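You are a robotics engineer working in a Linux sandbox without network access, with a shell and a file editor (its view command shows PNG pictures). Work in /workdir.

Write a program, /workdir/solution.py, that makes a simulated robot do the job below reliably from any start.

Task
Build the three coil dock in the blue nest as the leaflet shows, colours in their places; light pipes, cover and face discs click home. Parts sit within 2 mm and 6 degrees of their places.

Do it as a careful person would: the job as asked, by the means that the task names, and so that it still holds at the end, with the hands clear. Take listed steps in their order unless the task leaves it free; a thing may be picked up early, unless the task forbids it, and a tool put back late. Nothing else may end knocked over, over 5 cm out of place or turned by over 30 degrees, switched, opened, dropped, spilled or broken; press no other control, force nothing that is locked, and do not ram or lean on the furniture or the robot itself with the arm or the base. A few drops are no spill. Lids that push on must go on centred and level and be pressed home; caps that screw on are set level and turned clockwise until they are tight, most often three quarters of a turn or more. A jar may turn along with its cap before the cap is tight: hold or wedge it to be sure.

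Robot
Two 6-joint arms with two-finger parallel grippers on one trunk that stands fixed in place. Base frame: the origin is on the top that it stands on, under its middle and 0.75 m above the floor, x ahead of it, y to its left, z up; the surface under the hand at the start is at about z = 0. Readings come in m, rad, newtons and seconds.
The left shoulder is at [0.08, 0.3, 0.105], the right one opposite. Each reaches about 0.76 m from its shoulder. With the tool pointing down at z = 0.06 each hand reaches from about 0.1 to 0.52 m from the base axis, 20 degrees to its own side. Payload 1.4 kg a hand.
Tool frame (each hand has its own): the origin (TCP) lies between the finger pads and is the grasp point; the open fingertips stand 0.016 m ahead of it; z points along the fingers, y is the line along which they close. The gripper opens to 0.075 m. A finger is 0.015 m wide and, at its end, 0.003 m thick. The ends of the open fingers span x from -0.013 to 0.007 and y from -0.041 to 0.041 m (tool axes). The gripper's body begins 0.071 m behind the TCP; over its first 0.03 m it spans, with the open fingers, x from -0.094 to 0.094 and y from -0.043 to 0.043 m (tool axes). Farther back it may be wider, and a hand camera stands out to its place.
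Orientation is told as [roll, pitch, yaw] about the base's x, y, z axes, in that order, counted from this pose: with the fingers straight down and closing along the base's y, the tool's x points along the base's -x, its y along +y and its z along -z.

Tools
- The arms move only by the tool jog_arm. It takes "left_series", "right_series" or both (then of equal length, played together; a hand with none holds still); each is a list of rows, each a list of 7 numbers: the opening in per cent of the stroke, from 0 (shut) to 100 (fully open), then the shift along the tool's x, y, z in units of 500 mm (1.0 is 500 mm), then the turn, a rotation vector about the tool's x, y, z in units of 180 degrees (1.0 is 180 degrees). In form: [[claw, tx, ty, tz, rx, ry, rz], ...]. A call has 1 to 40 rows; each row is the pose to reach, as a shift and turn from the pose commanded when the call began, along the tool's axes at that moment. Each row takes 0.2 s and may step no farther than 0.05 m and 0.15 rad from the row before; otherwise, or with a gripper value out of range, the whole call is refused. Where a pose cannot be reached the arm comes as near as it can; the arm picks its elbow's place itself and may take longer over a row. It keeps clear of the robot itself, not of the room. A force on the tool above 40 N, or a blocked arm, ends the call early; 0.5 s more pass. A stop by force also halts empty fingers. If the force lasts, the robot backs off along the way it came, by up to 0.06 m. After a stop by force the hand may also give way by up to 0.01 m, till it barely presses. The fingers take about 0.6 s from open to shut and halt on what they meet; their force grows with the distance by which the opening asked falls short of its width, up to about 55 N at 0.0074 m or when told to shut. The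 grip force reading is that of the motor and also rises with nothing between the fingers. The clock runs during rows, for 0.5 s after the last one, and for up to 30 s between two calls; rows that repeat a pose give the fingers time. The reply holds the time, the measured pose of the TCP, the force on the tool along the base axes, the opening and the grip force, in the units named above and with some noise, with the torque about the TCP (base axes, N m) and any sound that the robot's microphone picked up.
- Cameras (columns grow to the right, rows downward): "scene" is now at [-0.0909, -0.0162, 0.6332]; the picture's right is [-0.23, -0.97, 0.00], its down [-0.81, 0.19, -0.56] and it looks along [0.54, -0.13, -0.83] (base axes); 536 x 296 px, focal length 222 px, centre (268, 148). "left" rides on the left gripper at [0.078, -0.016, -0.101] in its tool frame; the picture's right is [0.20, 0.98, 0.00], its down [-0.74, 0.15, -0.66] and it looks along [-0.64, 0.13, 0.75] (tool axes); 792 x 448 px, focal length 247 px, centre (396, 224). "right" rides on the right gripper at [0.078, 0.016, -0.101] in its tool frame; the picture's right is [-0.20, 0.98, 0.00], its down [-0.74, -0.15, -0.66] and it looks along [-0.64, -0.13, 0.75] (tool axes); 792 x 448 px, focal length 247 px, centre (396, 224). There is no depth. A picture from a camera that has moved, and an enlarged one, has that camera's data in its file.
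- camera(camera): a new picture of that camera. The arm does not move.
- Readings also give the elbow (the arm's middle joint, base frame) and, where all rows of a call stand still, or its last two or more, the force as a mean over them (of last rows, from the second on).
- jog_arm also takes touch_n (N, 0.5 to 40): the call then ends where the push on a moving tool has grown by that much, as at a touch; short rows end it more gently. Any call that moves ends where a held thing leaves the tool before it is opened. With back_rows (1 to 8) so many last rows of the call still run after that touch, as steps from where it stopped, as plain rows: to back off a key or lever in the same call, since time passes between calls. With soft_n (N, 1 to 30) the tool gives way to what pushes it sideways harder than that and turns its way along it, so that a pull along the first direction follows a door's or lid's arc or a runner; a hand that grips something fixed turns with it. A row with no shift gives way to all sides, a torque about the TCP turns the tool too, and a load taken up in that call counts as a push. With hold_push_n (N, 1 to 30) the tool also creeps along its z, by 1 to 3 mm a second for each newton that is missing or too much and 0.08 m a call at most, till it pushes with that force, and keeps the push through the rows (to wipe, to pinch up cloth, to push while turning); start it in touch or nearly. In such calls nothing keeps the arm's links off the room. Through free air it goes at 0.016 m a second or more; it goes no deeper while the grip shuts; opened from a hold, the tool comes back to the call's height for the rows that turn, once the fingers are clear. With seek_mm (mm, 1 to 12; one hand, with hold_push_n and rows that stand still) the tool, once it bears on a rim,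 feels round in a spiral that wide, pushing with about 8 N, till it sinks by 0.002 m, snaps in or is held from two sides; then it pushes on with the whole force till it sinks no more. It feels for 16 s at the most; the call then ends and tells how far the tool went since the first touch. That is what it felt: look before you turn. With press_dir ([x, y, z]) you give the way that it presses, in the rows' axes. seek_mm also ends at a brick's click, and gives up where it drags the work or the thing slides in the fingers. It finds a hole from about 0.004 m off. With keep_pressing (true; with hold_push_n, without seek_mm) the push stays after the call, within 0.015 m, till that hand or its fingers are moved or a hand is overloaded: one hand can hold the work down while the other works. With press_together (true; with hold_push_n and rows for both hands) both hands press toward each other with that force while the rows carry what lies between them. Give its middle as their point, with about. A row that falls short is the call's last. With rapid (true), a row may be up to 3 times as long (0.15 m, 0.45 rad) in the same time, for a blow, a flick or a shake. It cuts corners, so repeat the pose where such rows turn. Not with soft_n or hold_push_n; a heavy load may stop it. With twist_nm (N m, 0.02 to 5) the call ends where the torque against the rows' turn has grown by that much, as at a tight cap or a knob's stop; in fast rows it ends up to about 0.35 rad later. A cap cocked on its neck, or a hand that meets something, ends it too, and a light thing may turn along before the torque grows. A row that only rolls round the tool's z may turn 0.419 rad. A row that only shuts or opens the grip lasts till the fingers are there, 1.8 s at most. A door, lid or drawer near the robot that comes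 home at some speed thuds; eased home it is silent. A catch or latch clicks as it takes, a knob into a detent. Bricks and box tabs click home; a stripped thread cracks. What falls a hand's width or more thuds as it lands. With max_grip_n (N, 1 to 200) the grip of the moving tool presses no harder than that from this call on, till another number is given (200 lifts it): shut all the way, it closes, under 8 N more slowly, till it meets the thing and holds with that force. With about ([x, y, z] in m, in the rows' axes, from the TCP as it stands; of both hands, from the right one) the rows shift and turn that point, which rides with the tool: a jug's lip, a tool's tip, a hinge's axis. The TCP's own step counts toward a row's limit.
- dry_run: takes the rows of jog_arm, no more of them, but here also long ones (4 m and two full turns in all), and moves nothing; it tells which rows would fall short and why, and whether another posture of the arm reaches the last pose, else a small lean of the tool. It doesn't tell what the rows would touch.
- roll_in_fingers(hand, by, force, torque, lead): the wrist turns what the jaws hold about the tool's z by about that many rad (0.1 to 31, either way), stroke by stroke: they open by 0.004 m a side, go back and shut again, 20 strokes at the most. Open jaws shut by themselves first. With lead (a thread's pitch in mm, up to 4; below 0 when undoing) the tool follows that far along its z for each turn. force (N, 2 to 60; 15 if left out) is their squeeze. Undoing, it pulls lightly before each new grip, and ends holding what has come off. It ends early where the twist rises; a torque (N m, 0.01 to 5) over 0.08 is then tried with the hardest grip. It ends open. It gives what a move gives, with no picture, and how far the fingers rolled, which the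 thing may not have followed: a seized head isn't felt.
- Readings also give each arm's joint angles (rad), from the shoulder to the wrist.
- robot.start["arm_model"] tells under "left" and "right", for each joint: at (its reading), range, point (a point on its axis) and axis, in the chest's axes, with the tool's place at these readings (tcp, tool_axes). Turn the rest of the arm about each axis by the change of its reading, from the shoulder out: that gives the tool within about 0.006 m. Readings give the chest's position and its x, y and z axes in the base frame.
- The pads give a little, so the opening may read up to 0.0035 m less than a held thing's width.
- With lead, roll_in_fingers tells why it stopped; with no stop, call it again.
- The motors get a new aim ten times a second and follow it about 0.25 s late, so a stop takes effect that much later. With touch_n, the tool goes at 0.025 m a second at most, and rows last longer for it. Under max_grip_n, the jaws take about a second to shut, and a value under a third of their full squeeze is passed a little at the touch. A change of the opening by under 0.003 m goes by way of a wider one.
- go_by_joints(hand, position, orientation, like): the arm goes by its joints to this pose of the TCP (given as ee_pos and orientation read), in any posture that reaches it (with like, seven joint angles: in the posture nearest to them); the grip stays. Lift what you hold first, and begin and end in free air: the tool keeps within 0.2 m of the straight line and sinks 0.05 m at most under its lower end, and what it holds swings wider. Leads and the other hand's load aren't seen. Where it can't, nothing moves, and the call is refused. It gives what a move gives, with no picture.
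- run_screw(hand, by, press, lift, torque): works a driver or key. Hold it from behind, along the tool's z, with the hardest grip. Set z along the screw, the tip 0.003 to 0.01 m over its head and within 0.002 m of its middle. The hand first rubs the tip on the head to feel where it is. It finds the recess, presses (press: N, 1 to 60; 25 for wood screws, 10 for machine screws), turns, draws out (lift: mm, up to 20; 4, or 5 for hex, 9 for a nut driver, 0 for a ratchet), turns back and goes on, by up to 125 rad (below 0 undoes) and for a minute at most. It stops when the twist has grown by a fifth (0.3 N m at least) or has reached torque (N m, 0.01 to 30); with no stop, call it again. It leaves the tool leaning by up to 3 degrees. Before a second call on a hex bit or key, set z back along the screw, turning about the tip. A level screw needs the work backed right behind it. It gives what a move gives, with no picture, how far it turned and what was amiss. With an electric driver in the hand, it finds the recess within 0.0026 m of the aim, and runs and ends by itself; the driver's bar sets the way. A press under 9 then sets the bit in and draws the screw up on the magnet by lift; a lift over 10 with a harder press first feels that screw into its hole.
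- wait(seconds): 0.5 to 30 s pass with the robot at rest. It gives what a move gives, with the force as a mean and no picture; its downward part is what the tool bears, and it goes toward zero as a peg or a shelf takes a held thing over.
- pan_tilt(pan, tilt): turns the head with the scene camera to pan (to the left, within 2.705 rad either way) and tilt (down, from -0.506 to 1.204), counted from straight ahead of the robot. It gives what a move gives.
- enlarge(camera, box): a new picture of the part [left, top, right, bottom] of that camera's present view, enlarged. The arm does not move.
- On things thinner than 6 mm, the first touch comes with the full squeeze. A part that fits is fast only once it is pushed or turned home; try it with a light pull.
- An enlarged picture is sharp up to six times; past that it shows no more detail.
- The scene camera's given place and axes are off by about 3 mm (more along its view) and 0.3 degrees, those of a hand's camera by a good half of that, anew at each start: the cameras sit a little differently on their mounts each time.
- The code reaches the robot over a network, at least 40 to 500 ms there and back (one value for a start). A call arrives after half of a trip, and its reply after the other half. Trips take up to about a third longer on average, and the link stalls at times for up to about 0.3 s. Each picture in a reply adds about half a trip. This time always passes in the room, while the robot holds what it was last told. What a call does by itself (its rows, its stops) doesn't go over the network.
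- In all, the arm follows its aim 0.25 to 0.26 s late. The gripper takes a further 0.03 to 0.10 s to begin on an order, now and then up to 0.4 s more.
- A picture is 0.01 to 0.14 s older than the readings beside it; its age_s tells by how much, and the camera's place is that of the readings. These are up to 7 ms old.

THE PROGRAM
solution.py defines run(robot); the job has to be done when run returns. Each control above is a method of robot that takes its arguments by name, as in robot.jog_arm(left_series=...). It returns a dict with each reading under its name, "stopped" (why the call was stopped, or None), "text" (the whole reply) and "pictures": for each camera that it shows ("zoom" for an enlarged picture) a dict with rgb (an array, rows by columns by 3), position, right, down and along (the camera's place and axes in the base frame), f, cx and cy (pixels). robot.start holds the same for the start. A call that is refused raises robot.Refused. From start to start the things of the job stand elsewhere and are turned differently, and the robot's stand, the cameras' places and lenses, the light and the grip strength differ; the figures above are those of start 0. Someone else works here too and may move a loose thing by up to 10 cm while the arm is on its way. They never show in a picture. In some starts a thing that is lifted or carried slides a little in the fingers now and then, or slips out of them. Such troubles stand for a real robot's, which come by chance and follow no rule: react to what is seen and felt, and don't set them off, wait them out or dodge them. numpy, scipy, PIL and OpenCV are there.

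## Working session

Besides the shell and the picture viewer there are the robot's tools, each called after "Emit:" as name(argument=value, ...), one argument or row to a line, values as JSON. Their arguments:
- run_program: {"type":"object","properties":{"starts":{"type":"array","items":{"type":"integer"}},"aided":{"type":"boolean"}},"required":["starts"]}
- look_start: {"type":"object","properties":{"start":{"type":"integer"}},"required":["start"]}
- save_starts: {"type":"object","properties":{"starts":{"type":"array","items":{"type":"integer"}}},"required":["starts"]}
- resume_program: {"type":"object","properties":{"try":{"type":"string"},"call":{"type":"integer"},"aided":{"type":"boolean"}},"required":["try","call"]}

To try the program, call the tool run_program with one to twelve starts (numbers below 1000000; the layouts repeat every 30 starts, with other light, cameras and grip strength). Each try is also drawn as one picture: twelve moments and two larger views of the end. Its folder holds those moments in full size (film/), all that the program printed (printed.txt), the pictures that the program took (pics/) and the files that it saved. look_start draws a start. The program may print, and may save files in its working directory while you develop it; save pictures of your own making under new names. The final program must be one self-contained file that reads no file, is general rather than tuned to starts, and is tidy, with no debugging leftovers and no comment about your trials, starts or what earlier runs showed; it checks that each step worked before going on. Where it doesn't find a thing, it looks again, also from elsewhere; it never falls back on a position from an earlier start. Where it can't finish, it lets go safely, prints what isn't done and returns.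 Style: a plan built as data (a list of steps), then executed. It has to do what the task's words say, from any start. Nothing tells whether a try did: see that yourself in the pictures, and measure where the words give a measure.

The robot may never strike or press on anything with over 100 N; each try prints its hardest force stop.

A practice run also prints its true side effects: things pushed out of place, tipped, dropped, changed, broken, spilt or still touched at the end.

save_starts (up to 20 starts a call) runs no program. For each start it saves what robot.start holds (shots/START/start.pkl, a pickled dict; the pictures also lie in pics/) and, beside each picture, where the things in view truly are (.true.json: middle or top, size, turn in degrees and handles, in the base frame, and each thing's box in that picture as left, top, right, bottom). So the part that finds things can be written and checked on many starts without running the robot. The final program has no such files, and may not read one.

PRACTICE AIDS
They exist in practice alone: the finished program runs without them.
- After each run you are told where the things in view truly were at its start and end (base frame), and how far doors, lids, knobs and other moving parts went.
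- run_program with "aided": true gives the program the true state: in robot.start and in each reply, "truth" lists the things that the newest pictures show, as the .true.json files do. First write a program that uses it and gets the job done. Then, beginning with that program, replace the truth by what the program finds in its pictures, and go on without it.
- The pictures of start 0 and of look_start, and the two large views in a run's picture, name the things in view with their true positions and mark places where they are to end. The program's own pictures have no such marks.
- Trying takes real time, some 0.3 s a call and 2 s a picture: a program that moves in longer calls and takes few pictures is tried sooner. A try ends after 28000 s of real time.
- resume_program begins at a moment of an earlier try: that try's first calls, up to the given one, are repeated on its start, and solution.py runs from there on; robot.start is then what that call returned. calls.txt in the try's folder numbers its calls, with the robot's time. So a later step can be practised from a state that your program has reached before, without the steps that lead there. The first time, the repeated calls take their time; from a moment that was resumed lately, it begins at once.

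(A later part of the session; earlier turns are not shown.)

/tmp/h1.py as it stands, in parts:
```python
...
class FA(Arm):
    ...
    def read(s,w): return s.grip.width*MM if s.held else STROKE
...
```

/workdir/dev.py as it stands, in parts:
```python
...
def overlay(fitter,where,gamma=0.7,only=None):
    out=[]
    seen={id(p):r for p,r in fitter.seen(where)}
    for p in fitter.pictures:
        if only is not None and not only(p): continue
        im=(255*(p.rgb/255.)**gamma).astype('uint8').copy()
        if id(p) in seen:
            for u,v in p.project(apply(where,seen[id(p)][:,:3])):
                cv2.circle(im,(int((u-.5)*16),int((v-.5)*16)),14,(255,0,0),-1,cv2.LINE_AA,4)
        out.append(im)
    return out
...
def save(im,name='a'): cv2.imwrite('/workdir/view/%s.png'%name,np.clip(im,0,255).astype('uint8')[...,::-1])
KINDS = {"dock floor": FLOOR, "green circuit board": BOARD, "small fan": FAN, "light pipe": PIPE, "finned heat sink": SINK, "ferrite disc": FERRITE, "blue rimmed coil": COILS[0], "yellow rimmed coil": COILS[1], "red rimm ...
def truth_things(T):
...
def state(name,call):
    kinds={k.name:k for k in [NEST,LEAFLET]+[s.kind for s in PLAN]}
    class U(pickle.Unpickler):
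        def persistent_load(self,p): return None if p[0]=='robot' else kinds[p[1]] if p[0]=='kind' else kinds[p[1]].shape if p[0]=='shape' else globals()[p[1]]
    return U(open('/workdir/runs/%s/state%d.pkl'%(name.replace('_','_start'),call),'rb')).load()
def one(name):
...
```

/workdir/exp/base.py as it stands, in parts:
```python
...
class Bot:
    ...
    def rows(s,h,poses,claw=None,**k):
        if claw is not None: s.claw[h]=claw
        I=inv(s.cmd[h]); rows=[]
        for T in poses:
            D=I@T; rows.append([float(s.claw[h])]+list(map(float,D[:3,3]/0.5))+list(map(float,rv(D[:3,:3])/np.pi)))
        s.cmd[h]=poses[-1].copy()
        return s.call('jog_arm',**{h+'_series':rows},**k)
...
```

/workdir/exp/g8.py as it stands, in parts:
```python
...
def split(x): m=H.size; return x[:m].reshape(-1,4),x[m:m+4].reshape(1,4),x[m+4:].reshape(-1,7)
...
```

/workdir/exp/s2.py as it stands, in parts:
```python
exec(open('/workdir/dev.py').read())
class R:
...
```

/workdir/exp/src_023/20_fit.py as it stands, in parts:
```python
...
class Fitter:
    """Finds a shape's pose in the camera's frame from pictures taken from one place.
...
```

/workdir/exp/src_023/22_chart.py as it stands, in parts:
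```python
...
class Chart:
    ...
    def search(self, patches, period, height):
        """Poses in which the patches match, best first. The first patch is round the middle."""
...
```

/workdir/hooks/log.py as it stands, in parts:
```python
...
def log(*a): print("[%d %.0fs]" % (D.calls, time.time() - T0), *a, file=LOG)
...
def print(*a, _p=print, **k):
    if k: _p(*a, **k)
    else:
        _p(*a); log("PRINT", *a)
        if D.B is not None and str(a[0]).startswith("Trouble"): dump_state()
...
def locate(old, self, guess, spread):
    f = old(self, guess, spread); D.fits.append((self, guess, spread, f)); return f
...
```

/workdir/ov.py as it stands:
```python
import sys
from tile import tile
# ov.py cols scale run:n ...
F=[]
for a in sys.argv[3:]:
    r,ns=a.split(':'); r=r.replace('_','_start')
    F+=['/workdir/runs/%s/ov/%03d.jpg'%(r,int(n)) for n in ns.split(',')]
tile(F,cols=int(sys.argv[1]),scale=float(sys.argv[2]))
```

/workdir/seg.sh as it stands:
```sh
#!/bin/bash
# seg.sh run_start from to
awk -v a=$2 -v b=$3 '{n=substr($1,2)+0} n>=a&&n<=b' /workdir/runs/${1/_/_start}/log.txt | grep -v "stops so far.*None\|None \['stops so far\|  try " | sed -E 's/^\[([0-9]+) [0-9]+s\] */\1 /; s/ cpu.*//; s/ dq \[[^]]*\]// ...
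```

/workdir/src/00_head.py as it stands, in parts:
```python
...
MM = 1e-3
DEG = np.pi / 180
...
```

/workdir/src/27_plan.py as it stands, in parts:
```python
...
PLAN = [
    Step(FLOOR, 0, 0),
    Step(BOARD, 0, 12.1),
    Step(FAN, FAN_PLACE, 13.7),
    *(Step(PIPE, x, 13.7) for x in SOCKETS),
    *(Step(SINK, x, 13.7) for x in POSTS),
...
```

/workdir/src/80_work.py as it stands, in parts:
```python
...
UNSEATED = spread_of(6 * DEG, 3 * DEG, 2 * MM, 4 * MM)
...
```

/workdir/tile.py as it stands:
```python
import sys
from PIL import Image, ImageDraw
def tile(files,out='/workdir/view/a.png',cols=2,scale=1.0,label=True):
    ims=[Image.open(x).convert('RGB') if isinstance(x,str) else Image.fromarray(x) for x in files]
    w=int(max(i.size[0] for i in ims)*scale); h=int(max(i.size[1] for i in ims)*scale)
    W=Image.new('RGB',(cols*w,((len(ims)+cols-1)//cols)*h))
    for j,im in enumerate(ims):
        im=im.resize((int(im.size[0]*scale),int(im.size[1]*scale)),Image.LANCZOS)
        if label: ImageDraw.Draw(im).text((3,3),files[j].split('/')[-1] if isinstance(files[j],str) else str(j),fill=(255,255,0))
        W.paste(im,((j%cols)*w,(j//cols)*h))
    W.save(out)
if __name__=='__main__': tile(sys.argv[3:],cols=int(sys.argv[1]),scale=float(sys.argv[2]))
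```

View /workdir/view/a.png

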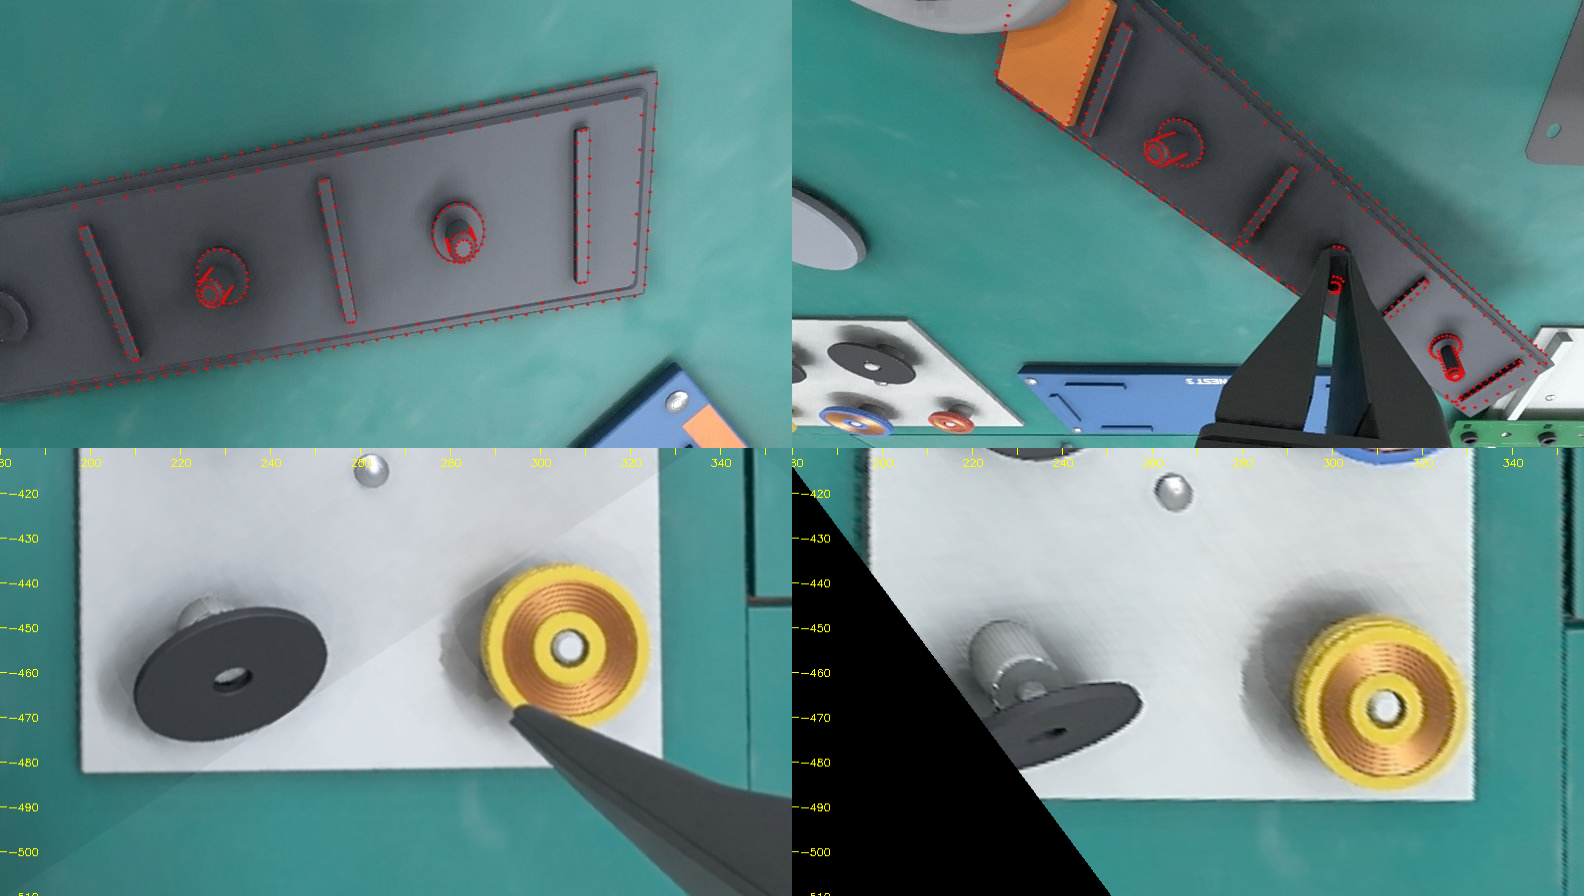

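```bash
cd /workdir && ./seg.sh 027_162 476 600 140 | grep -v "see#.* nest" | awk '/TAKE|PRINT|grip|SETDOWN|SURVEYED/{print p; print; p=""; next}{p=$0}' | grep -v '^$' | head -50; ./seg.sh 027_154 584 600 140
```

```text
485 move left n=2 at [502.9 629.8 35.4] err [1.8 0.9 2.6] F [-0. -0. 0.] w 68.5
485 PRINT Trouble: the fingers do not get down beside the cover.
487 move left n=10 at [504.1 614. 65.9] err [ 2.4 -0.5 4.3] F [ 0. 0. -0.] w 68.5
487 TAKE cover [0.502, 0.635, 0.0] tilt 1 to [0.4, 0.36, 0.0] left grip 0 cost 7.9 pitch 30 yaw 84 -> 90
497 move left n=2 at [502.9 630.3 35.6] err [1.8 1.4 2.7] F [-3. -2. -1.] w 68.2
497 PRINT Trouble: the fingers do not get down beside the cover.
499 move left n=10 at [502.3 614.6 62.6] err [ 0.9 -0.4 1.2] F [-1. -2. -1.] w 68.2
499 TAKE cover [0.501, 0.635, 0.0] tilt 1 to [0.4, 0.36, 0.0] left grip 1 cost 10.9 pitch 40 yaw -6 -> -0
509 move left n=2 at [499.3 670.6 41. ] err [ 1.3 0.4 -0.4] F [2. 2. 0.] w 39.0
510 grip left 0.0 -> 27.5 N 31.5
512 see#280 left cover HELD OK 0.93 n=381 r(0.0 0.1 0.3) t(-0.0 0.2 1.0)
512 SETDOWN
516 move left n=11 push 4 at [395.7 400.1 45. ] err [3.4 5.1 5.8] F [-5. -0. 15.] w 27.5
517 grip left 36.6 -> 36.3 N 0.6
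518 move left n=8 at [378.8 396.7 59.9] err [ 1. -0.2 1.1] F [ 0. -1. -0.] w 36.2
518 TAKE cover [0.404, 0.366, 0.005] tilt 2 to [0.299, 0.226, 0.012] left grip 0 cost 0.2 pitch -0 yaw -90 -> -91
527 move left n=2 at [404.2 367.7 32.7] err [-0.2 0.1 -0.5] F [-2. -1. 0.] w 67.6
528 grip left 0.0 -> 61.0 N 30.1
529 grip left 68.0 -> 68.1 N 0.1
529 PRINT Trouble: the fingers did not close on the cover.
531 move left n=10 at [404.1 367.4 64.8] err [-0.3 -0.4 2.3] F [-1. -0. -0.] w 68.1
531 TAKE cover [0.402, 0.364, 0.001] tilt 4 to [0.299, 0.226, 0.012] left grip 0 cost 0.2 pitch -0 yaw 93 -> 89
534 see#285 left cover OK 0.79 0.90 n=303 r(-6.7 0.7 -0.0) t(-0.7 -2.5 4.0)
535 TAKE cover [0.401, 0.365, 0.005] tilt 10 to [0.299, 0.226, 0.012] left grip 0 cost 0.4 pitch -0 yaw 93 -> 89
543 move left n=2 at [407.2 362.6 37.3] err [ 0.2 0.2 -0.2] F [-2. 0. 0.] w 68.0
544 grip left 0.0 -> 57.8 N 34.2
564 INSERT cover True clicks 4/4 r(0.2 -0.1 -0.0) t(0.1 -0.2 0.3)
565 grip left 66.0 -> 65.7 N 0.1
568 CHECK cover r(-0.1 0.2 0.1) t(-0.2 -0.1 0.5)
568 TAKE black face disc [0.447, 0.107, -0.0] tilt 0 to [0.3, 0.298, 0.04] left grip 0 cost 1.3 pitch -0 yaw -121 -> 89
575 see#309 left black face disc OK 0.87 n=90 r(0.0 0.1 0.0) t(-0.0 0.2 -0.4)
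576 grip left 0.0 -> 50.3 N 17.1
579 !! jog_arm stopped in row 19 (left hand): the held thing left the tool; the commanded pose is now the measured one ['stopped in row 19 (
579 PRINT Trouble: the left arm was stopped: stopped in row 19 (left hand): the held thing left the tool; the commanded pose is now the meas
581 grip left 57.0 -> 56.9 N 0.0
590 see#312 left black face disc OK 0.90 n=89 r(0.4 4.4 0.0) t(5.0 -0.6 -4.1)
590 SURVEYED missing []
590 things [('leaflet', 0.52, 0.26), ('nest', 0.3, 0.23), ('pink fa', 0.55, -0.22), ('grey fa', 0.58, -0.07), ('black f', 0.42, 0.18)]
590 TAKE black face disc [0.417, 0.184, -0.004] tilt 4 to [0.3, 0.298, 0.04] left grip 0 cost 2.2 pitch 8 yaw -0 -> -91
597 move left n=2 at [414.7 183.6 20.3] err [-0.1 -0.2 0.9] F [ 0. -1. -1.] w 61.7
598 grip left 0.0 -> 50.2 N 17.9
584 move right n=56 at [599.8 -76.3 43.8] err [-1.3 -0.2 -0.5] F [ 3. 2. -0.] w 74.8
585 see#335 right pink face disc OK 0.91 n=117 r(0.3 0.4 -0.1) t(1.0 0.1 -1.4)
586 move right n=7 at [611.5 -69.9 31.2] err [1.3 1.2 1. ] F [-3. -1. -1.] w 62.8
587 see#336 right pink face disc OK 0.87 n=114 r(0.0 0.4 -0.1) t(0.2 -0.5 -1.8)
588 move right n=5 at [617.5 -68.3 22.3] err [ 1.5 -0.6 1.4] F [-3. -2. -0.] w 62.8
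589 see#337 right pink face disc OK 0.87 n=112 r(0.1 0.1 -0.0) t(0.7 -0.1 -0.3)
590 move right n=2 at [617.9 -66.5 21.8] err [1.7 1.1 0.9] F [-4. -1. -1.] w 62.8
591 move right n=2 at [615.9 -68. 18.4] err [-0.2 -0.4 -2.4] F [ 0. -0. -1.] w 62.8
592 move right n=2 at [618. -66.9 26.2] err [1.8 0.8 5.3] F [-2. -1. -1.] w 62.8
592 PRINT Trouble: the fingers do not get down beside the pink face disc.
594 move right n=10 at [604.3 -76.6 52.4] err [ 1.5 -1.2 1.7] F [-3. -2. -1.] w 62.8
594 TAKE pink face disc [0.622, -0.065, -0.0] tilt 0 to [0.4, 0.08, 0.0] right grip 0 cost 9.5 pitch 40 yaw -15 -> 90
595 move right n=23 at [595.4 -58.3 39.1] err [-1.7 -0.4 -2.9] F [ 4. 1. -0.] w 74.9
596 see#338 right pink face disc OK 0.88 n=114 r(0.1 0.2 -0.1) t(0.3 -0.9 -0.5)
597 move right n=6 at [609.9 -59.8 29.9] err [2.3 1. 0.9] F [1. 1. 0.] w 62.1
598 see#339 right pink face disc OK 0.88 n=112 r(0.1 0.3 0.0) t(-0.1 -0.3 -1.0)
599 move right n=5 at [616.2 -63.7 23.1] err [ 1.6 -0.9 2.8] F [-4. -1. 0.] w 62.1
600 see#340 right pink face disc OK 0.86 n=111 r(0.0 0.2 -0.0) t(0.3 -0.5 -0.5)
```

```bash
cd /workdir && ./seg.sh 027_161 406 420 130; echo; ./seg.sh 027_161 488 512 130 | grep -v " nest"; echo; ./seg.sh 027_161 626 656 130
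```

```text
406 see#244 right ferrite HELD OK 0.97 n=53 r(-0.3 -0.2 -0.1) t(0.3 -0.6 0.4)
407 move right n=37 at [ 291.7 -145.4 70.2] err [-2.8 0.7 -0.4] F [1. 0. 0.] w 42.1
408 see#245 right nest OK 0.89 n=522 r(-0.0 -0.1 0.1) t(-0.3 -0.4 -0.9)
408 see#246 right ferrite HELD OK 0.95 n=53 r(-0.0 -0.1 0.0) t(-0.0 0.1 0.1)
409 move right n=5 at [ 292.5 -146.8 59.4] err [-2.1 -0.7 -1.2] F [0. 0. 1.] w 42.1
410 see#247 right nest OK 0.88 n=525 r(0.0 0.0 -0.1) t(0.2 0.4 -0.2)
410 see#248 right ferrite HELD OK 0.93 n=52 r(-0.0 -0.1 0.0) t(-0.0 0.1 0.1)
411 move right n=2 at [ 293.4 -145.3 58.4] err [-1.2 0.7 -1.1] F [0. 0. 1.] w 42.1
412 see#249 right nest OK 0.88 n=531 r(0.1 0.0 -0.0) t(-0.4 0.2 0.1)
412 see#250 right ferrite HELD OK 0.93 n=52 r(-0.0 -0.1 0.0) t(-0.0 0.1 0.1)
413 move right n=2 at [ 293.8 -146. 59. ] err [-0.8 -0. -0.5] F [2. 1. 0.] w 42.1
414 see#251 right nest OK 0.88 n=522 r(0.0 -0.0 0.1) t(-0.0 -0.3 -0.0)
414 see#252 right ferrite HELD OK 0.93 n=52 r(-0.0 -0.1 0.0) t(-0.0 0.1 0.1)
415 move right n=7 at [ 293.4 -146.6 51.2] err [-1.1 -0.6 -0.3] F [1. 0. 4.] w 41.6
416 see#253 right nest OK 0.88 n=535 r(-0.1 0.0 0.0) t(-0.3 -0.4 -0.7)
416 see#254 right ferrite HELD OK 0.68 0.93 n=49 r(-9.8 -4.6 0.0) t(0.3 -0.7 -0.1)
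416 INSERT ferrite False clicks 3/3 r(-10.0 -4.6 -0.4) t(0.0 0.2 3.2)
417 move right n=6 at [ 293.9 -142.4 59.1] err [-1.7 1.9 -1.7] F [-1. -1. -1.] w 41.5
418 see#255 right nest OK 0.90 n=477 r(-0.1 -0.2 0.1) t(1.2 -1.1 0.1)
418 see#256 right ferrite HELD OK 0.93 n=50 r(-0.2 0.3 0.0) t(-0.0 0.1 0.1)
419 move right n=3 at [ 295.2 -142.9 58.7] err [-0.5 1.4 -1.1] F [1. 0. 0.] w 41.5
420 see#257 right nest OK 0.90 n=485 r(0.0 -0.0 -0.0) t(0.0 -0.1 0.1)
420 see#258 right ferrite HELD OK 0.94 n=50 r(-0.1 0.2 0.0) t(0.0 -0.0 -0.1)

488 move right n=2 at [290.4 -74. 58.9] err [-0.9 0.1 -0.7] F [-0. -0. -1.] w 34.8
489 move right n=6 at [289.8 -75.9 53.2] err [-1.5 -1.7 0.9] F [-1. -0. 5.] w 34.8
490 move right n=3 at [289.2 -75.2 52.4] err [-2.1 -1.1 0.1] F [-0. -1. 9.] w 34.8
491 see#308 right yellow coil HELD OK 0.90 n=116 r(-0.4 -0.4 -0.0) t(-0.5 0.4 0.5)
491 INSERT yellow coil True clicks 3/3 r(0.1 0.0 -0.0) t(-1.4 1.4 3.1)
492 grip right 44.0 -> 43.9 N 0.1
493 move right n=8 at [290.5 -73.2 76.8] err [0.8 1.7 1. ] F [ 0. -0. -1.] w 43.9
495 see#310 right yellow coil OK 0.83 0.97 n=123 r(-8.6 -10.5 0.0) t(-1.4 1.4 4.3)
495 CHECK yellow coil r(-8.6 -10.4 -0.8) t(-1.2 1.2 3.8)
495 PRINT Trouble: the yellow coil does not sit right.
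497 move right n=10 at [290.2 -72.5 107. ] err [0.1 0.6 0.9] F [ 1. -1. -0.] w 43.9
498 move right n=9 at [ 260.9 -100.3 181.2] err [0.1 0.5 1.1] F [ 1. 1. -0.] w 43.9
500 see#312 right yellow coil OK 0.90 n=130 r(-2.2 -2.8 0.0) t(-1.9 1.7 5.6)
500 CHECK yellow coil r(-1.6 -1.9 -0.0) t(0.2 -0.0 1.2)
500 TAKE red coil [0.311, -0.306, 0.012] tilt 1 to [0.295, -0.145, 0.038] right grip 0 cost 1.5 pitch -0 yaw 0 -> 30
501 move right n=27 at [ 306.7 -309.5 54.7] err [-1.4 -3.5 -0. ] F [ 1. 0. -1.] w 58.9
502 see#313 right red coil OK 0.95 n=130 r(-0.6 1.0 -0.0) t(-2.7 1.2 1.8)
503 move right n=6 at [ 306.9 -305. 39.3] err [ 0.3 -0.3 -0.7] F [0. 1. 1.] w 38.8
504 see#314 right red coil OK 0.91 n=130 r(0.0 0.1 0.0) t(-0.4 0.3 -0.0)
505 move right n=4 at [ 305.7 -305.3 29.1] err [-0.8 -0.7 -0.5] F [ 1. -0. 0.] w 38.8
506 see#315 right red coil OK 0.90 n=130 r(0.2 -0.1 -0.1) t(0.0 -0.4 -0.2)
507 grip right 0.0 -> 28.1 N 18.0
508 move right n=9 at [ 307.2 -305.5 56.6] err [ 1.1 -1. 0.7] F [ 0. -0. -1.] w 28.1
509 see#316 right red coil HELD OK 0.91 n=115 r(-0.9 -0.6 0.0) t(1.0 -0.1 -0.4)
510 move right n=23 at [ 290.6 -146.5 69.2] err [-1.1 0.6 -1. ] F [-1. -0. -0.] w 28.1
511 see#318 right red coil HELD OK 0.94 n=115 r(0.1 -0.4 0.0) t(0.3 -0.1 -0.4)
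512 move right n=5 at [ 290.6 -148.6 58.9] err [-1. -1.5 -1.4] F [0. 0. 0.] w 28.1

626 see#371 right nest OK 0.91 n=268 r(-0.0 0.0 0.1) t(-0.1 -0.3 0.2)
626 see#372 right black face disc HELD OK 0.90 n=73 r(-0.0 -0.0 0.0) t(0.0 0.1 -0.1)
627 move right n=3 at [292. -1.3 72. ] err [-1.5 -1.7 -0.7] F [-1. -1. -1.] w 50.5
628 see#373 right nest OK 0.91 n=255 r(-0.0 0.0 -0.0) t(0.2 -0.1 0.1)
628 see#374 right black face disc HELD OK 0.92 n=73 r(-0.1 -0.0 0.0) t(-0.0 0.1 -0.1)
629 move right n=2 at [291.5 0.9 72.2] err [-2. 0.4 -0.6] F [-1. -1. -1.] w 50.5
630 see#375 right nest OK 0.90 n=212 r(-0.0 0.1 0.0) t(-0.2 -0.5 -0.1)
630 see#376 right black face disc HELD OK 0.89 n=73 r(-0.0 0.0 0.0) t(0.0 0.0 -0.1)
631 move right n=2 at [290.9 2. 74.7] err [-2.6 1.6 1.9] F [ 1. 1. -1.] w 50.5
632 move right n=9 at [290.5 -1.6 67.2] err [-3. -2. 2.4] F [ 1. 3. 11.] w 50.5
633 move right n=4 push 3 at [291. -1.3 67. ] err [-2.5 -1.7 3.2] F [ 0. 2. 11.] w 50.5
634 move right n=4 push 5 at [290.8 -1.6 66.6] err [-2.7 -2. 2.8] F [-1. 0. 10.] w 50.5
635 move right n=4 push 7 at [290.7 -1.7 66. ] err [-2.7 -2.1 2.2] F [-0. 1. 13.] w 50.5
636 move right n=3 push 9 at [291.1 -2.3 64.9] err [-2.4 -2.7 1.1] F [ 1. 3. 16.] w 50.5
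637 see#377 right nest OK 0.91 n=277 r(-0.0 0.1 -0.1) t(-0.9 0.4 -1.5)
637 see#378 right black face disc HELD OK 0.87 n=73 r(-0.3 0.2 -0.0) t(-0.2 -0.0 0.4)
637 INSERT black face disc False clicks 4/5 r(-1.0 0.4 0.0) t(-2.9 -3.8 2.0)
638 move right n=5 at [292.3 0.6 73.6] err [-1.3 0.3 -0.1] F [-1. -2. 0.] w 50.5
639 see#379 right nest OK 0.91 n=212 r(-0.1 0.0 0.0) t(0.8 -0.4 1.0)
639 see#380 right black face disc HELD OK 0.83 0.85 n=74 r(0.0 0.1 -0.0) t(-0.2 -0.2 0.5)
640 move right n=2 at [292.4 -1.4 71.4] err [-1.1 -1.8 -1.3] F [0. 1. 1.] w 50.5
641 see#381 right nest OK 0.92 n=263 r(0.0 0.1 0.0) t(0.2 0.3 0.6)
641 see#382 right black face disc HELD OK 0.84 0.91 n=73 r(-0.4 0.3 -0.0) t(-0.1 0.1 0.1)
642 move right n=2 at [293.9 0. 73.1] err [ 0.4 -0.3 0.5] F [ 1. 2. -1.] w 50.6
643 see#383 right nest OK 0.91 n=211 r(0.1 0.2 0.0) t(-0.3 0.3 0.7)
643 see#384 right black face disc HELD OK 0.86 n=73 r(-0.6 0.4 0.0) t(-0.1 0.2 0.1)
644 move right n=7 at [291.4 -2.2 65.9] err [-3. -3.5 1.4] F [3. 3. 8.] w 50.6
645 move right n=4 push 3 at [292.1 -1.9 65.3] err [-2.3 -3.1 1.8] F [ 1. 3. 10.] w 50.7
646 move right n=4 push 5 at [292.3 -0.7 64.6] err [-2.1 -1.9 1.1] F [0. 1. 7.] w 50.7
647 move right n=3 push 7 at [293. -0.5 63.8] err [-1.4 -1.8 0.3] F [ 1. 3. 12.] w 50.6
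648 move right n=3 push 9 at [292.6 -0.5 63.3] err [-1.8 -1.8 -0.3] F [ 1. 4. 16.] w 50.6
649 see#385 right nest OK 0.91 n=267 r(-0.1 0.1 0.0) t(-0.9 -0.4 -1.5)
649 see#386 right black face disc HELD OK 0.81 0.87 n=72 r(-0.5 0.1 -0.0) t(-0.1 0.1 -0.4)
649 INSERT black face disc True [1. 1.] clicks 4/5 r(-0.4 0.2 0.0) t(-0.5 -1.7 0.8)
650 grip right 60.0 -> 59.7 N 0.0
651 move right n=8 at [292.3 1.5 78.9] err [-0.6 -0.7 -0.8] F [-0. -0. -1.] w 59.7
652 see#387 right nest OK 0.91 n=280 r(0.1 0.0 0.0) t(0.8 -0.0 1.6)
653 see#388 right black face disc OK 0.87 n=91 r(-2.7 0.7 -0.0) t(-0.6 -1.8 2.6)
653 CHECK black face disc r(-2.2 0.6 0.0) t(-0.3 -0.8 0.5)
653 PRESS black face disc -72 0
654 move right n=24 at [291.6 0.8 84.5] err [-4.5 -1.2 0.6] F [-0. -0. -1.] w 0.1
655 see#389 right nest OK 0.89 n=426 r(0.1 0.3 0.0) t(-0.5 1.0 1.4)
656 move right n=5 at [294.9 1.1 72.9] err [-1.1 -0.9 -0.1] F [0. 0. 0.] w 0.1
```

```bash
cd /workdir && awk '{n=substr($1,2)+0} n>=405&&n<=420||n>=620&&n<=660' runs/027_start161/log.txt | grep " move " | sed -E 's/ F \[.*//; s/ [0-9]+s\]//' | cut -c1-130; cat > /tmp/q8.py <<'E'
exec(open('/workdir/dev.py').read())
import re
for f in sorted(glob.glob('/workdir/runs/027*/state*.pkl')):
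    n=f.split('/')[-2].replace('_start','_'); c=int(re.search(r'state(\d+)',f)[1])
    if c<100: continue
    B=state(n,c)
    for a in B.arms: print(n,c,a.name,'fr',(a.friction*1e3).round(1),'bias',(a.bias*1e3).round(1),a.aim_known)
E
python /tmp/q8.py
```

```text
[405   move right n=9  at [ 234.2 -304.9   60.3] err [ 0.8 -1.2  1.9] dq [-4  2 -9  7  2 -3]
[407   move right n=37  at [ 291.7 -145.4   70.2] err [-2.8  0.7 -0.4] dq [ 7 -4  7  0 -1  4]
[409   move right n=5  at [ 292.5 -146.8   59.4] err [-2.1 -0.7 -1.2] dq [ 1 -3  9 -2 -3 -6]
[411   move right n=2  at [ 293.4 -145.3   58.4] err [-1.2  0.7 -1.1] dq [ 2  0  4 -4 -2 10]
[413   move right n=2  at [ 293.8 -146.    59. ] err [-0.8 -0.  -0.5] dq [ 1 -1  4 -2  1  6]
[415   move right n=7  at [ 293.4 -146.6   51.2] err [-1.1 -0.6 -0.3] dq [ 1 -7  9 -5  1  0]
[417   move right n=6  at [ 293.9 -142.4   59.1] err [-1.7  1.9 -1.7] dq [  7  -7  13 -14  -2   2]
[419   move right n=3  at [ 295.2 -142.9   58.7] err [-0.5  1.4 -1.1] dq [ 5  4 -1 -1 -1  1]
[621   move right n=5  at [288.9   0.5  72. ] err [-4.6 -0.1 -1.7] dq [  5  -5  15  -4 -11   9]
[623   move right n=3  at [291.6   0.1  70.1] err [-1.9 -0.4 -2.6] dq [  1  -4  17 -11  -5   1]
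[625   move right n=3  at [291.4  -1.4  70.3] err [-2.1 -1.8 -2.5] dq [ 2 -2 15 -3 -2 -2]
[627   move right n=3  at [292.   -1.3  72. ] err [-1.5 -1.7 -0.7] dq [ 1 -3 10 -1  2  8]
[629   move right n=2  at [291.5   0.9  72.2] err [-2.   0.4 -0.6] dq [  0   0   2   1 -12  -1]
[631   move right n=2  at [290.9   2.   74.7] err [-2.6  1.6  1.9] dq [  6 -14  12 -10  -4   5]
[632   move right n=9  at [290.5  -1.6  67.2] err [-3.  -2.   2.4] dq [  3 -13  13   3  -1   4]
[633   move right n=4 push 3 at [291.   -1.3  67. ] err [-2.5 -1.7  3.2] dq [ 2 -7  1 13 -1  4]
[634   move right n=4 push 5 at [290.8  -1.6  66.6] err [-2.7 -2.   2.8] dq [ 2 -9  5 10 -1  3]
[635   move right n=4 push 7 at [290.7  -1.7  66. ] err [-2.7 -2.1  2.2] dq [ 2 -6  4 11 -2  2]
[636   move right n=3 push 9 at [291.1  -2.3  64.9] err [-2.4 -2.7  1.1] dq [ 2 -2  4 12  2  3]
[638   move right n=5  at [292.3   0.6  73.6] err [-1.3  0.3 -0.1] dq [ 3 -1  3  0 -1  1]
[640   move right n=2  at [292.4  -1.4  71.4] err [-1.1 -1.8 -1.3] dq [0 1 6 3 0 0]
[642   move right n=2  at [293.9   0.   73.1] err [ 0.4 -0.3  0.5] dq [ 0 -4  5 -4  4  0]
[644   move right n=7  at [291.4  -2.2  65.9] err [-3.  -3.5  1.4] dq [ 1 -7  9 11 -2  0]
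[645   move right n=4 push 3 at [292.1  -1.9  65.3] err [-2.3 -3.1  1.8] dq [ 1 -6  5 12  1  1]
[646   move right n=4 push 5 at [292.3  -0.7  64.6] err [-2.1 -1.9  1.1] dq [ 1 -2  1 11 -2  2]
[647   move right n=3 push 7 at [293.   -0.5  63.8] err [-1.4 -1.8  0.3] dq [ 1  2 -2 11  1  2]
[648   move right n=3 push 9 at [292.6  -0.5  63.3] err [-1.8 -1.8 -0.3] dq [ 1 -7 13 -2 -2 -1]
[651   move right n=8  at [292.3   1.5  78.9] err [-0.6 -0.7 -0.8] dq [ 0 -6 13 -8  0  1]
[654   move right n=24  at [291.6   0.8  84.5] err [-4.5 -1.2  0.6] dq [ 6 -7  7  8 -6 -1]
[656   move right n=5  at [294.9   1.1  72.9] err [-1.1 -0.9 -0.1] dq [ 0  1 -1  7 -2 -1]
[657   move right n=4 push 3 at [295.3   1.6  67.8] err [-0.7 -0.4 -1.1] dq [ 0  2  2  0 -2  5]
[658   move right n=9  at [294.8   2.3  95.4] err [-0.5  0.6  2.5] dq [ 2 -1 -9  9  0 -2]
[660   move right n=43  at [106.7 -74.1  53.7] err [-2.5  2.6  4.3] dq [ 12   2 -19  17  -2   7]
027_154 592 left fr [2.  2.5 2.5 5.1 2.5 4. ] bias [ 0.7 -2.9  4.2 -2.3  0.5 -1.1] True
027_154 592 right fr [2.  2.3 2.5 3.3 2.  3. ] bias [-1.2 -2.4  2.2 -3.3  0.   0.5] True
027_158 293 left fr [3.4 2.2 4.5 6.5 2.  3. ] bias [-1.2 -2.6  1.9 -2.  -0.9  1. ] True
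027_158 293 right fr [2.1 3.3 2.6 3.7 3.7 3.8] bias [ 0.8  0.4 -3.6 -0.   1.6  1.6] False
027_161 495 left fr [2.  2.8 3.9 5.2 2.8 4.2] bias [ 0.6  1.  -0.8  0.9 -0.4  0.8] True
027_161 495 right fr [2.2 5.  3.7 3.3 2.8 3.1] bias [-0.7  3.6 -0.7 -7.8 -1.3  2.1] True
027_161 537 left fr [2.1 3.9 4.  6.1 2.4 3.4] bias [ 0.5  1.6 -3.6  2.5 -0.8  1. ] False
027_161 537 right fr [2.  6.3 2.5 6.  2.2 3.3] bias [ 2.5  2.4 -0.7 -8.1 -2.3  2.5] True
027_162 485 left fr [2.4 4.4 8.9 7.1 2.6 4. ] bias [ 2.  -6.5  3.7 -3.2  0.9  0.3] True
027_162 485 right fr [2.  3.5 2.5 4.7 3.  3.2] bias [-0.8 -1.9  0.7 -0.9 -0.4  1.1] True
027_162 497 left fr [2.  2.3 2.5 6.2 4.  4.2] bias [ 1.  -4.2  6.7 -1.5  0.2  1.3] True
027_162 497 right fr [2.  3.5 2.5 4.7 3.  3.2] bias [-0.8 -1.9  0.7 -0.9 -0.4  1.1] True
027_162 529 left fr [2.4 5.9 4.2 5.9 6.7 5.7] bias [ 0.9 -5.4  6.  -5.4  1.2  0.3] True
027_162 529 right fr [2.  3.5 2.5 4.7 3.  3.2] bias [-0.8 -1.9  0.7 -0.9 -0.4  1.1] True
027_162 579 left fr [2.  1.8 6.1 6.4 3.7 5.2] bias [ 1.5 -3.5  4.2 -4.2 -0.3  1.8] False
027_162 579 right fr [2.  3.5 2.5 4.7 3.  3.2] bias [-0.8 -1.9  0.7 -0.9 -0.4  1.1] True
```

```bash
cd /workdir && cat > /tmp/q9.py <<'E'
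import glob,re,numpy as np
np.set_printoptions(precision=2,suppress=True,linewidth=200)
X=[];Y=[];N=[];E=[]
for f in glob.glob('/workdir/runs/02[67]*/log.txt'):
    H={'left':[],'right':[]}
    for l in open(f):
        m=re.search(r'move (\w+) n=(\d+) (push \S+)? ?at \[(.*?)\] err \[(.*?)\] dq \[(.*?)\] F \[(.*?)\]',l)
        if not m: continue
        F=np.array(m[7].split(),float); dq=np.array(m[6].split(),float); n=int(m[2]); h=H[m[1]]
        ok=not m[3] and np.linalg.norm(F)<5 and np.abs(dq).max()<25
        if n>12: h.clear()
        if ok and len(h)>=2 and n<=7: X.append(h[-2:]); Y.append(dq); N.append(n); E.append(np.array(m[5].split(),float))
        if ok: h.append(dq)
        else: h.clear()
X,Y,N,E=map(np.array,(X,Y,N,E)); print(len(Y),'rms err',np.sqrt((E**2).mean(0)),'p95',np.percentile(abs(E),95,axis=0),'mean',E.mean(0))
for name,s in(('short',N<=3),('longer',N>3)):
  print(name,s.sum(),'rms',np.sqrt((E[s]**2).mean(0)))
  for j in range(6):
    A=np.c_[X[s,:,j],np.ones(s.sum())]; c=np.linalg.lstsq(A,Y[s,j],rcond=None)[0]; print('  ',j,c,'rms %.1f -> %.1f'%(np.sqrt((Y[s,j]**2).mean()),(Y[s,j]-A@c).std()))
E
python /tmp/q9.py; python ov.py 2 0.8 027_161:310,312
```

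```text
1679 rms err [0.79 0.73 0.92] p95 [1.6 1.5 1.9] mean [-0.14  0.02 -0.11]
short 1058 rms [0.82 0.76 0.95]
   0 [ 0.08 -0.13  0.11] rms 2.0 -> 1.9
   1 [ 0.03  0.06 -0.19] rms 2.9 -> 2.8
   2 [0.13 0.04 0.06] rms 5.5 -> 5.4
   3 [ 0.02 -0.01 -0.33] rms 3.9 -> 3.9
   4 [0.15 0.27 0.06] rms 2.2 -> 2.0
   5 [ 0.12  0.1  -0.07] rms 2.5 -> 2.4
longer 621 rms [0.74 0.66 0.88]
   0 [ 0.1  -0.17  0.16] rms 2.2 -> 2.1
   1 [0.02 0.14 0.03] rms 3.4 -> 3.4
   2 [0.07 0.15 0.83] rms 5.2 -> 5.0
   3 [ 0.06  0.16 -0.2 ] rms 4.5 -> 4.4
   4 [0.05 0.21 0.06] rms 2.2 -> 2.2
   5 [ 0.11 -0.01 -0.06] rms 2.5 -> 2.5
```

View /workdir/view/a.png

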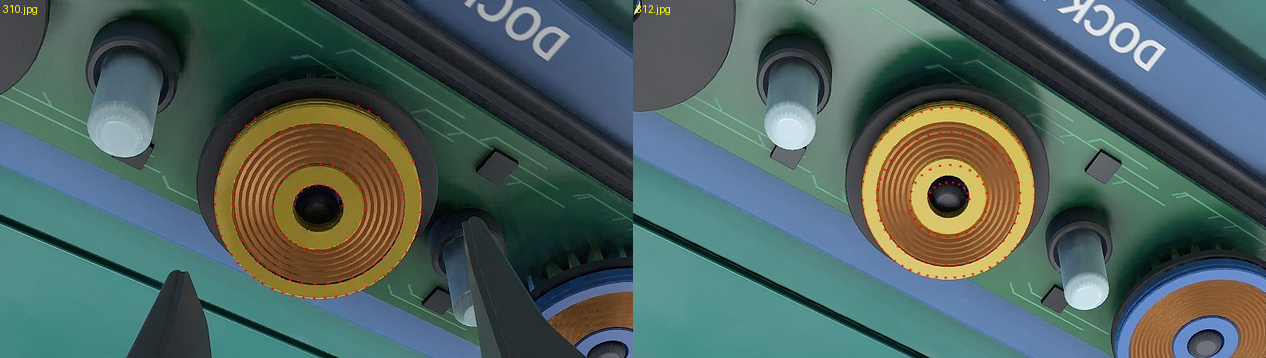

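```bash
cd /workdir && cat > /tmp/c1.py <<'E'
exec(open('/workdir/dev.py').read())
K={s.kind.name:s.kind for s in PLAN}; rows=[]
for f in sorted(glob.glob('/workdir/runs/02[567]*/log.txt')):
    run=f.split('/')[-2].replace('_start','_'); last=None
    for l in open(f):
        m=re.search(r'see#(\d+) \S+ (.*?) (HELD)? ?(OK|FAIL) (.*?) n=',l)
        if m: last=m
        c=re.search(r'CHECK (.*?) r\(',l)
        if c and last and last[2].strip()==c[1] and not K[c[1]].spots and c[1] not in('floor','board'):
            d=one('%s:%s'%(run,last[1])); k=K[c[1]]; F=Fitter(d['pictures'],k.shape,d['blinds']); sp=d['spread']
            if sp[0,0]>(5*DEG)**2: sp=sp-UNSEATED
            a=F.locate(d['guess'],sp); b=F.locate(d['guess'],sp+UNSEATED)
            rows.append((k.name,d['name'],a.support,b.support,np.linalg.norm(b.step[:2])/DEG,np.linalg.norm(b.step[3:5])/MM,b.step[5]/MM,np.linalg.norm(d['guess'][:3,3])))
pickle.dump(rows,open('/tmp/c1.pkl','wb'))
for name in('fan','heat sink','ferrite','coil'):
    R=[r for r in rows if name in r[0]]; A=np.array([r[2:] for r in R]); print(name,len(R)); print(np.percentile(np.c_[A,A[:,1]-A[:,0]],[0,5,50,95,100],axis=0).round(2))
    for r in R:
        if r[3]-r[2]>.03: print('   ',r[1],np.round(r[2:],2))
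E
python /tmp/c1.py; cat > /tmp/c2.py <<'E'
import glob,re,numpy as np
D={}
for f in sorted(glob.glob('/workdir/runs/02[567]*/log.txt')):
    for l in open(f):
        m=re.search(r'INSERT (.*?) True.* t\((.*?)\)',l)
        if m: t=np.array(m[2].split(),float); D.setdefault(m[1].split()[-1],[]).append((np.hypot(*t[:2]),t[2]))
for k,v in D.items(): v=np.array(v); print(k,len(v),'aside',np.sort(v[:,0])[[len(v)//2,-4,-3,-2,-1]].round(1),'high',np.sort(v[:,1])[[0,len(v)//2,-4,-3,-2,-1]].round(1))
E
python /tmp/c2.py
```

```text
fan 28
[[ 0.91  0.9   0.04  0.17  0.22  0.16 -0.01]
 [ 0.92  0.92  0.05  0.35  0.41  0.16 -0.  ]
 [ 0.94  0.94  0.47  0.77  1.25  0.17  0.  ]
 [ 0.95  0.95  3.19  1.41  2.25  0.17  0.  ]
 [ 0.95  0.95  4.92  2.88  3.71  0.18  0.  ]]
heat sink 81
[[ 0.89  0.89  0.05  0.07 -0.48  0.16 -0.  ]
 [ 0.9   0.9   0.12  0.19  0.16  0.16 -0.  ]
 [ 0.92  0.92  0.35  0.61  0.71  0.17  0.  ]
 [ 0.95  0.95  0.76  0.99  1.42  0.17  0.  ]
 [ 0.96  0.96  0.97  1.28  1.69  0.17  0.  ]]
ferrite 80
[[ 0.82  0.82  0.24  0.02 -0.29  0.15 -0.02]
 [ 0.86  0.87  0.69  0.25 -0.17  0.16 -0.  ]
 [ 0.92  0.92  1.56  0.61  0.31  0.16  0.  ]
 [ 0.94  0.95  2.36  1.26  1.1   0.16  0.02]
 [ 0.95  0.95  2.62  1.86  1.73  0.16  0.06]]
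    025_111:290 [0.82 0.88 0.69 0.88 0.93 0.16]
coil 79
[[ 0.85  0.88  0.07  0.02 -0.01  0.16 -0.01]
 [ 0.89  0.9   0.18  0.11  0.13  0.16 -0.01]
 [ 0.94  0.94  0.55  0.45  0.6   0.16  0.  ]
 [ 0.96  0.96  2.08  0.85  1.38  0.17  0.  ]
 [ 0.97  0.97 13.61  1.97  4.24  0.27  0.12]]
    027_161:310 [ 0.85  0.97 13.61  1.97  4.24  0.16]
    027_161:312 [ 0.91  0.96 13.43  1.87  4.05  0.27]
floor 29 aside [0.4 0.6 0.6 0.8 1. ] high [-1.5  0.1  0.5  0.6  0.7  0.7]
board 29 aside [0.5 0.8 0.8 0.8 0.9] high [0.  0.5 0.8 0.9 0.9 1. ]
fan 28 aside [0.6 1.  1.1 1.3 1.3] high [-0.5  0.6  1.4  1.4  1.6  1.6]
pipe 83 aside [0.4 1.1 1.3 1.3 1.3] high [-2.1 -0.7  1.7  1.8  2.   2.3]
sink 81 aside [0.4 0.7 0.8 0.8 0.9] high [-0.8  0.   0.9  1.1  1.7  2.6]
ferrite 80 aside [0.4 0.9 0.9 0.9 1.2] high [-0.7  0.   0.6  0.8  0.8  0.9]
coil 78 aside [0.4 1.2 1.2 1.5 2. ] high [0.3 2.3 3.6 3.7 3.8 3.8]
cover 23 aside [0.5 0.8 0.8 0.9 0.9] high [-0.2  0.7  0.9  1.   1.   1.2]
disc 68 aside [0.5 0.9 1.  1.6 1.8] high [-1.4 -0.1  0.8  0.8  0.9  0.9]
```

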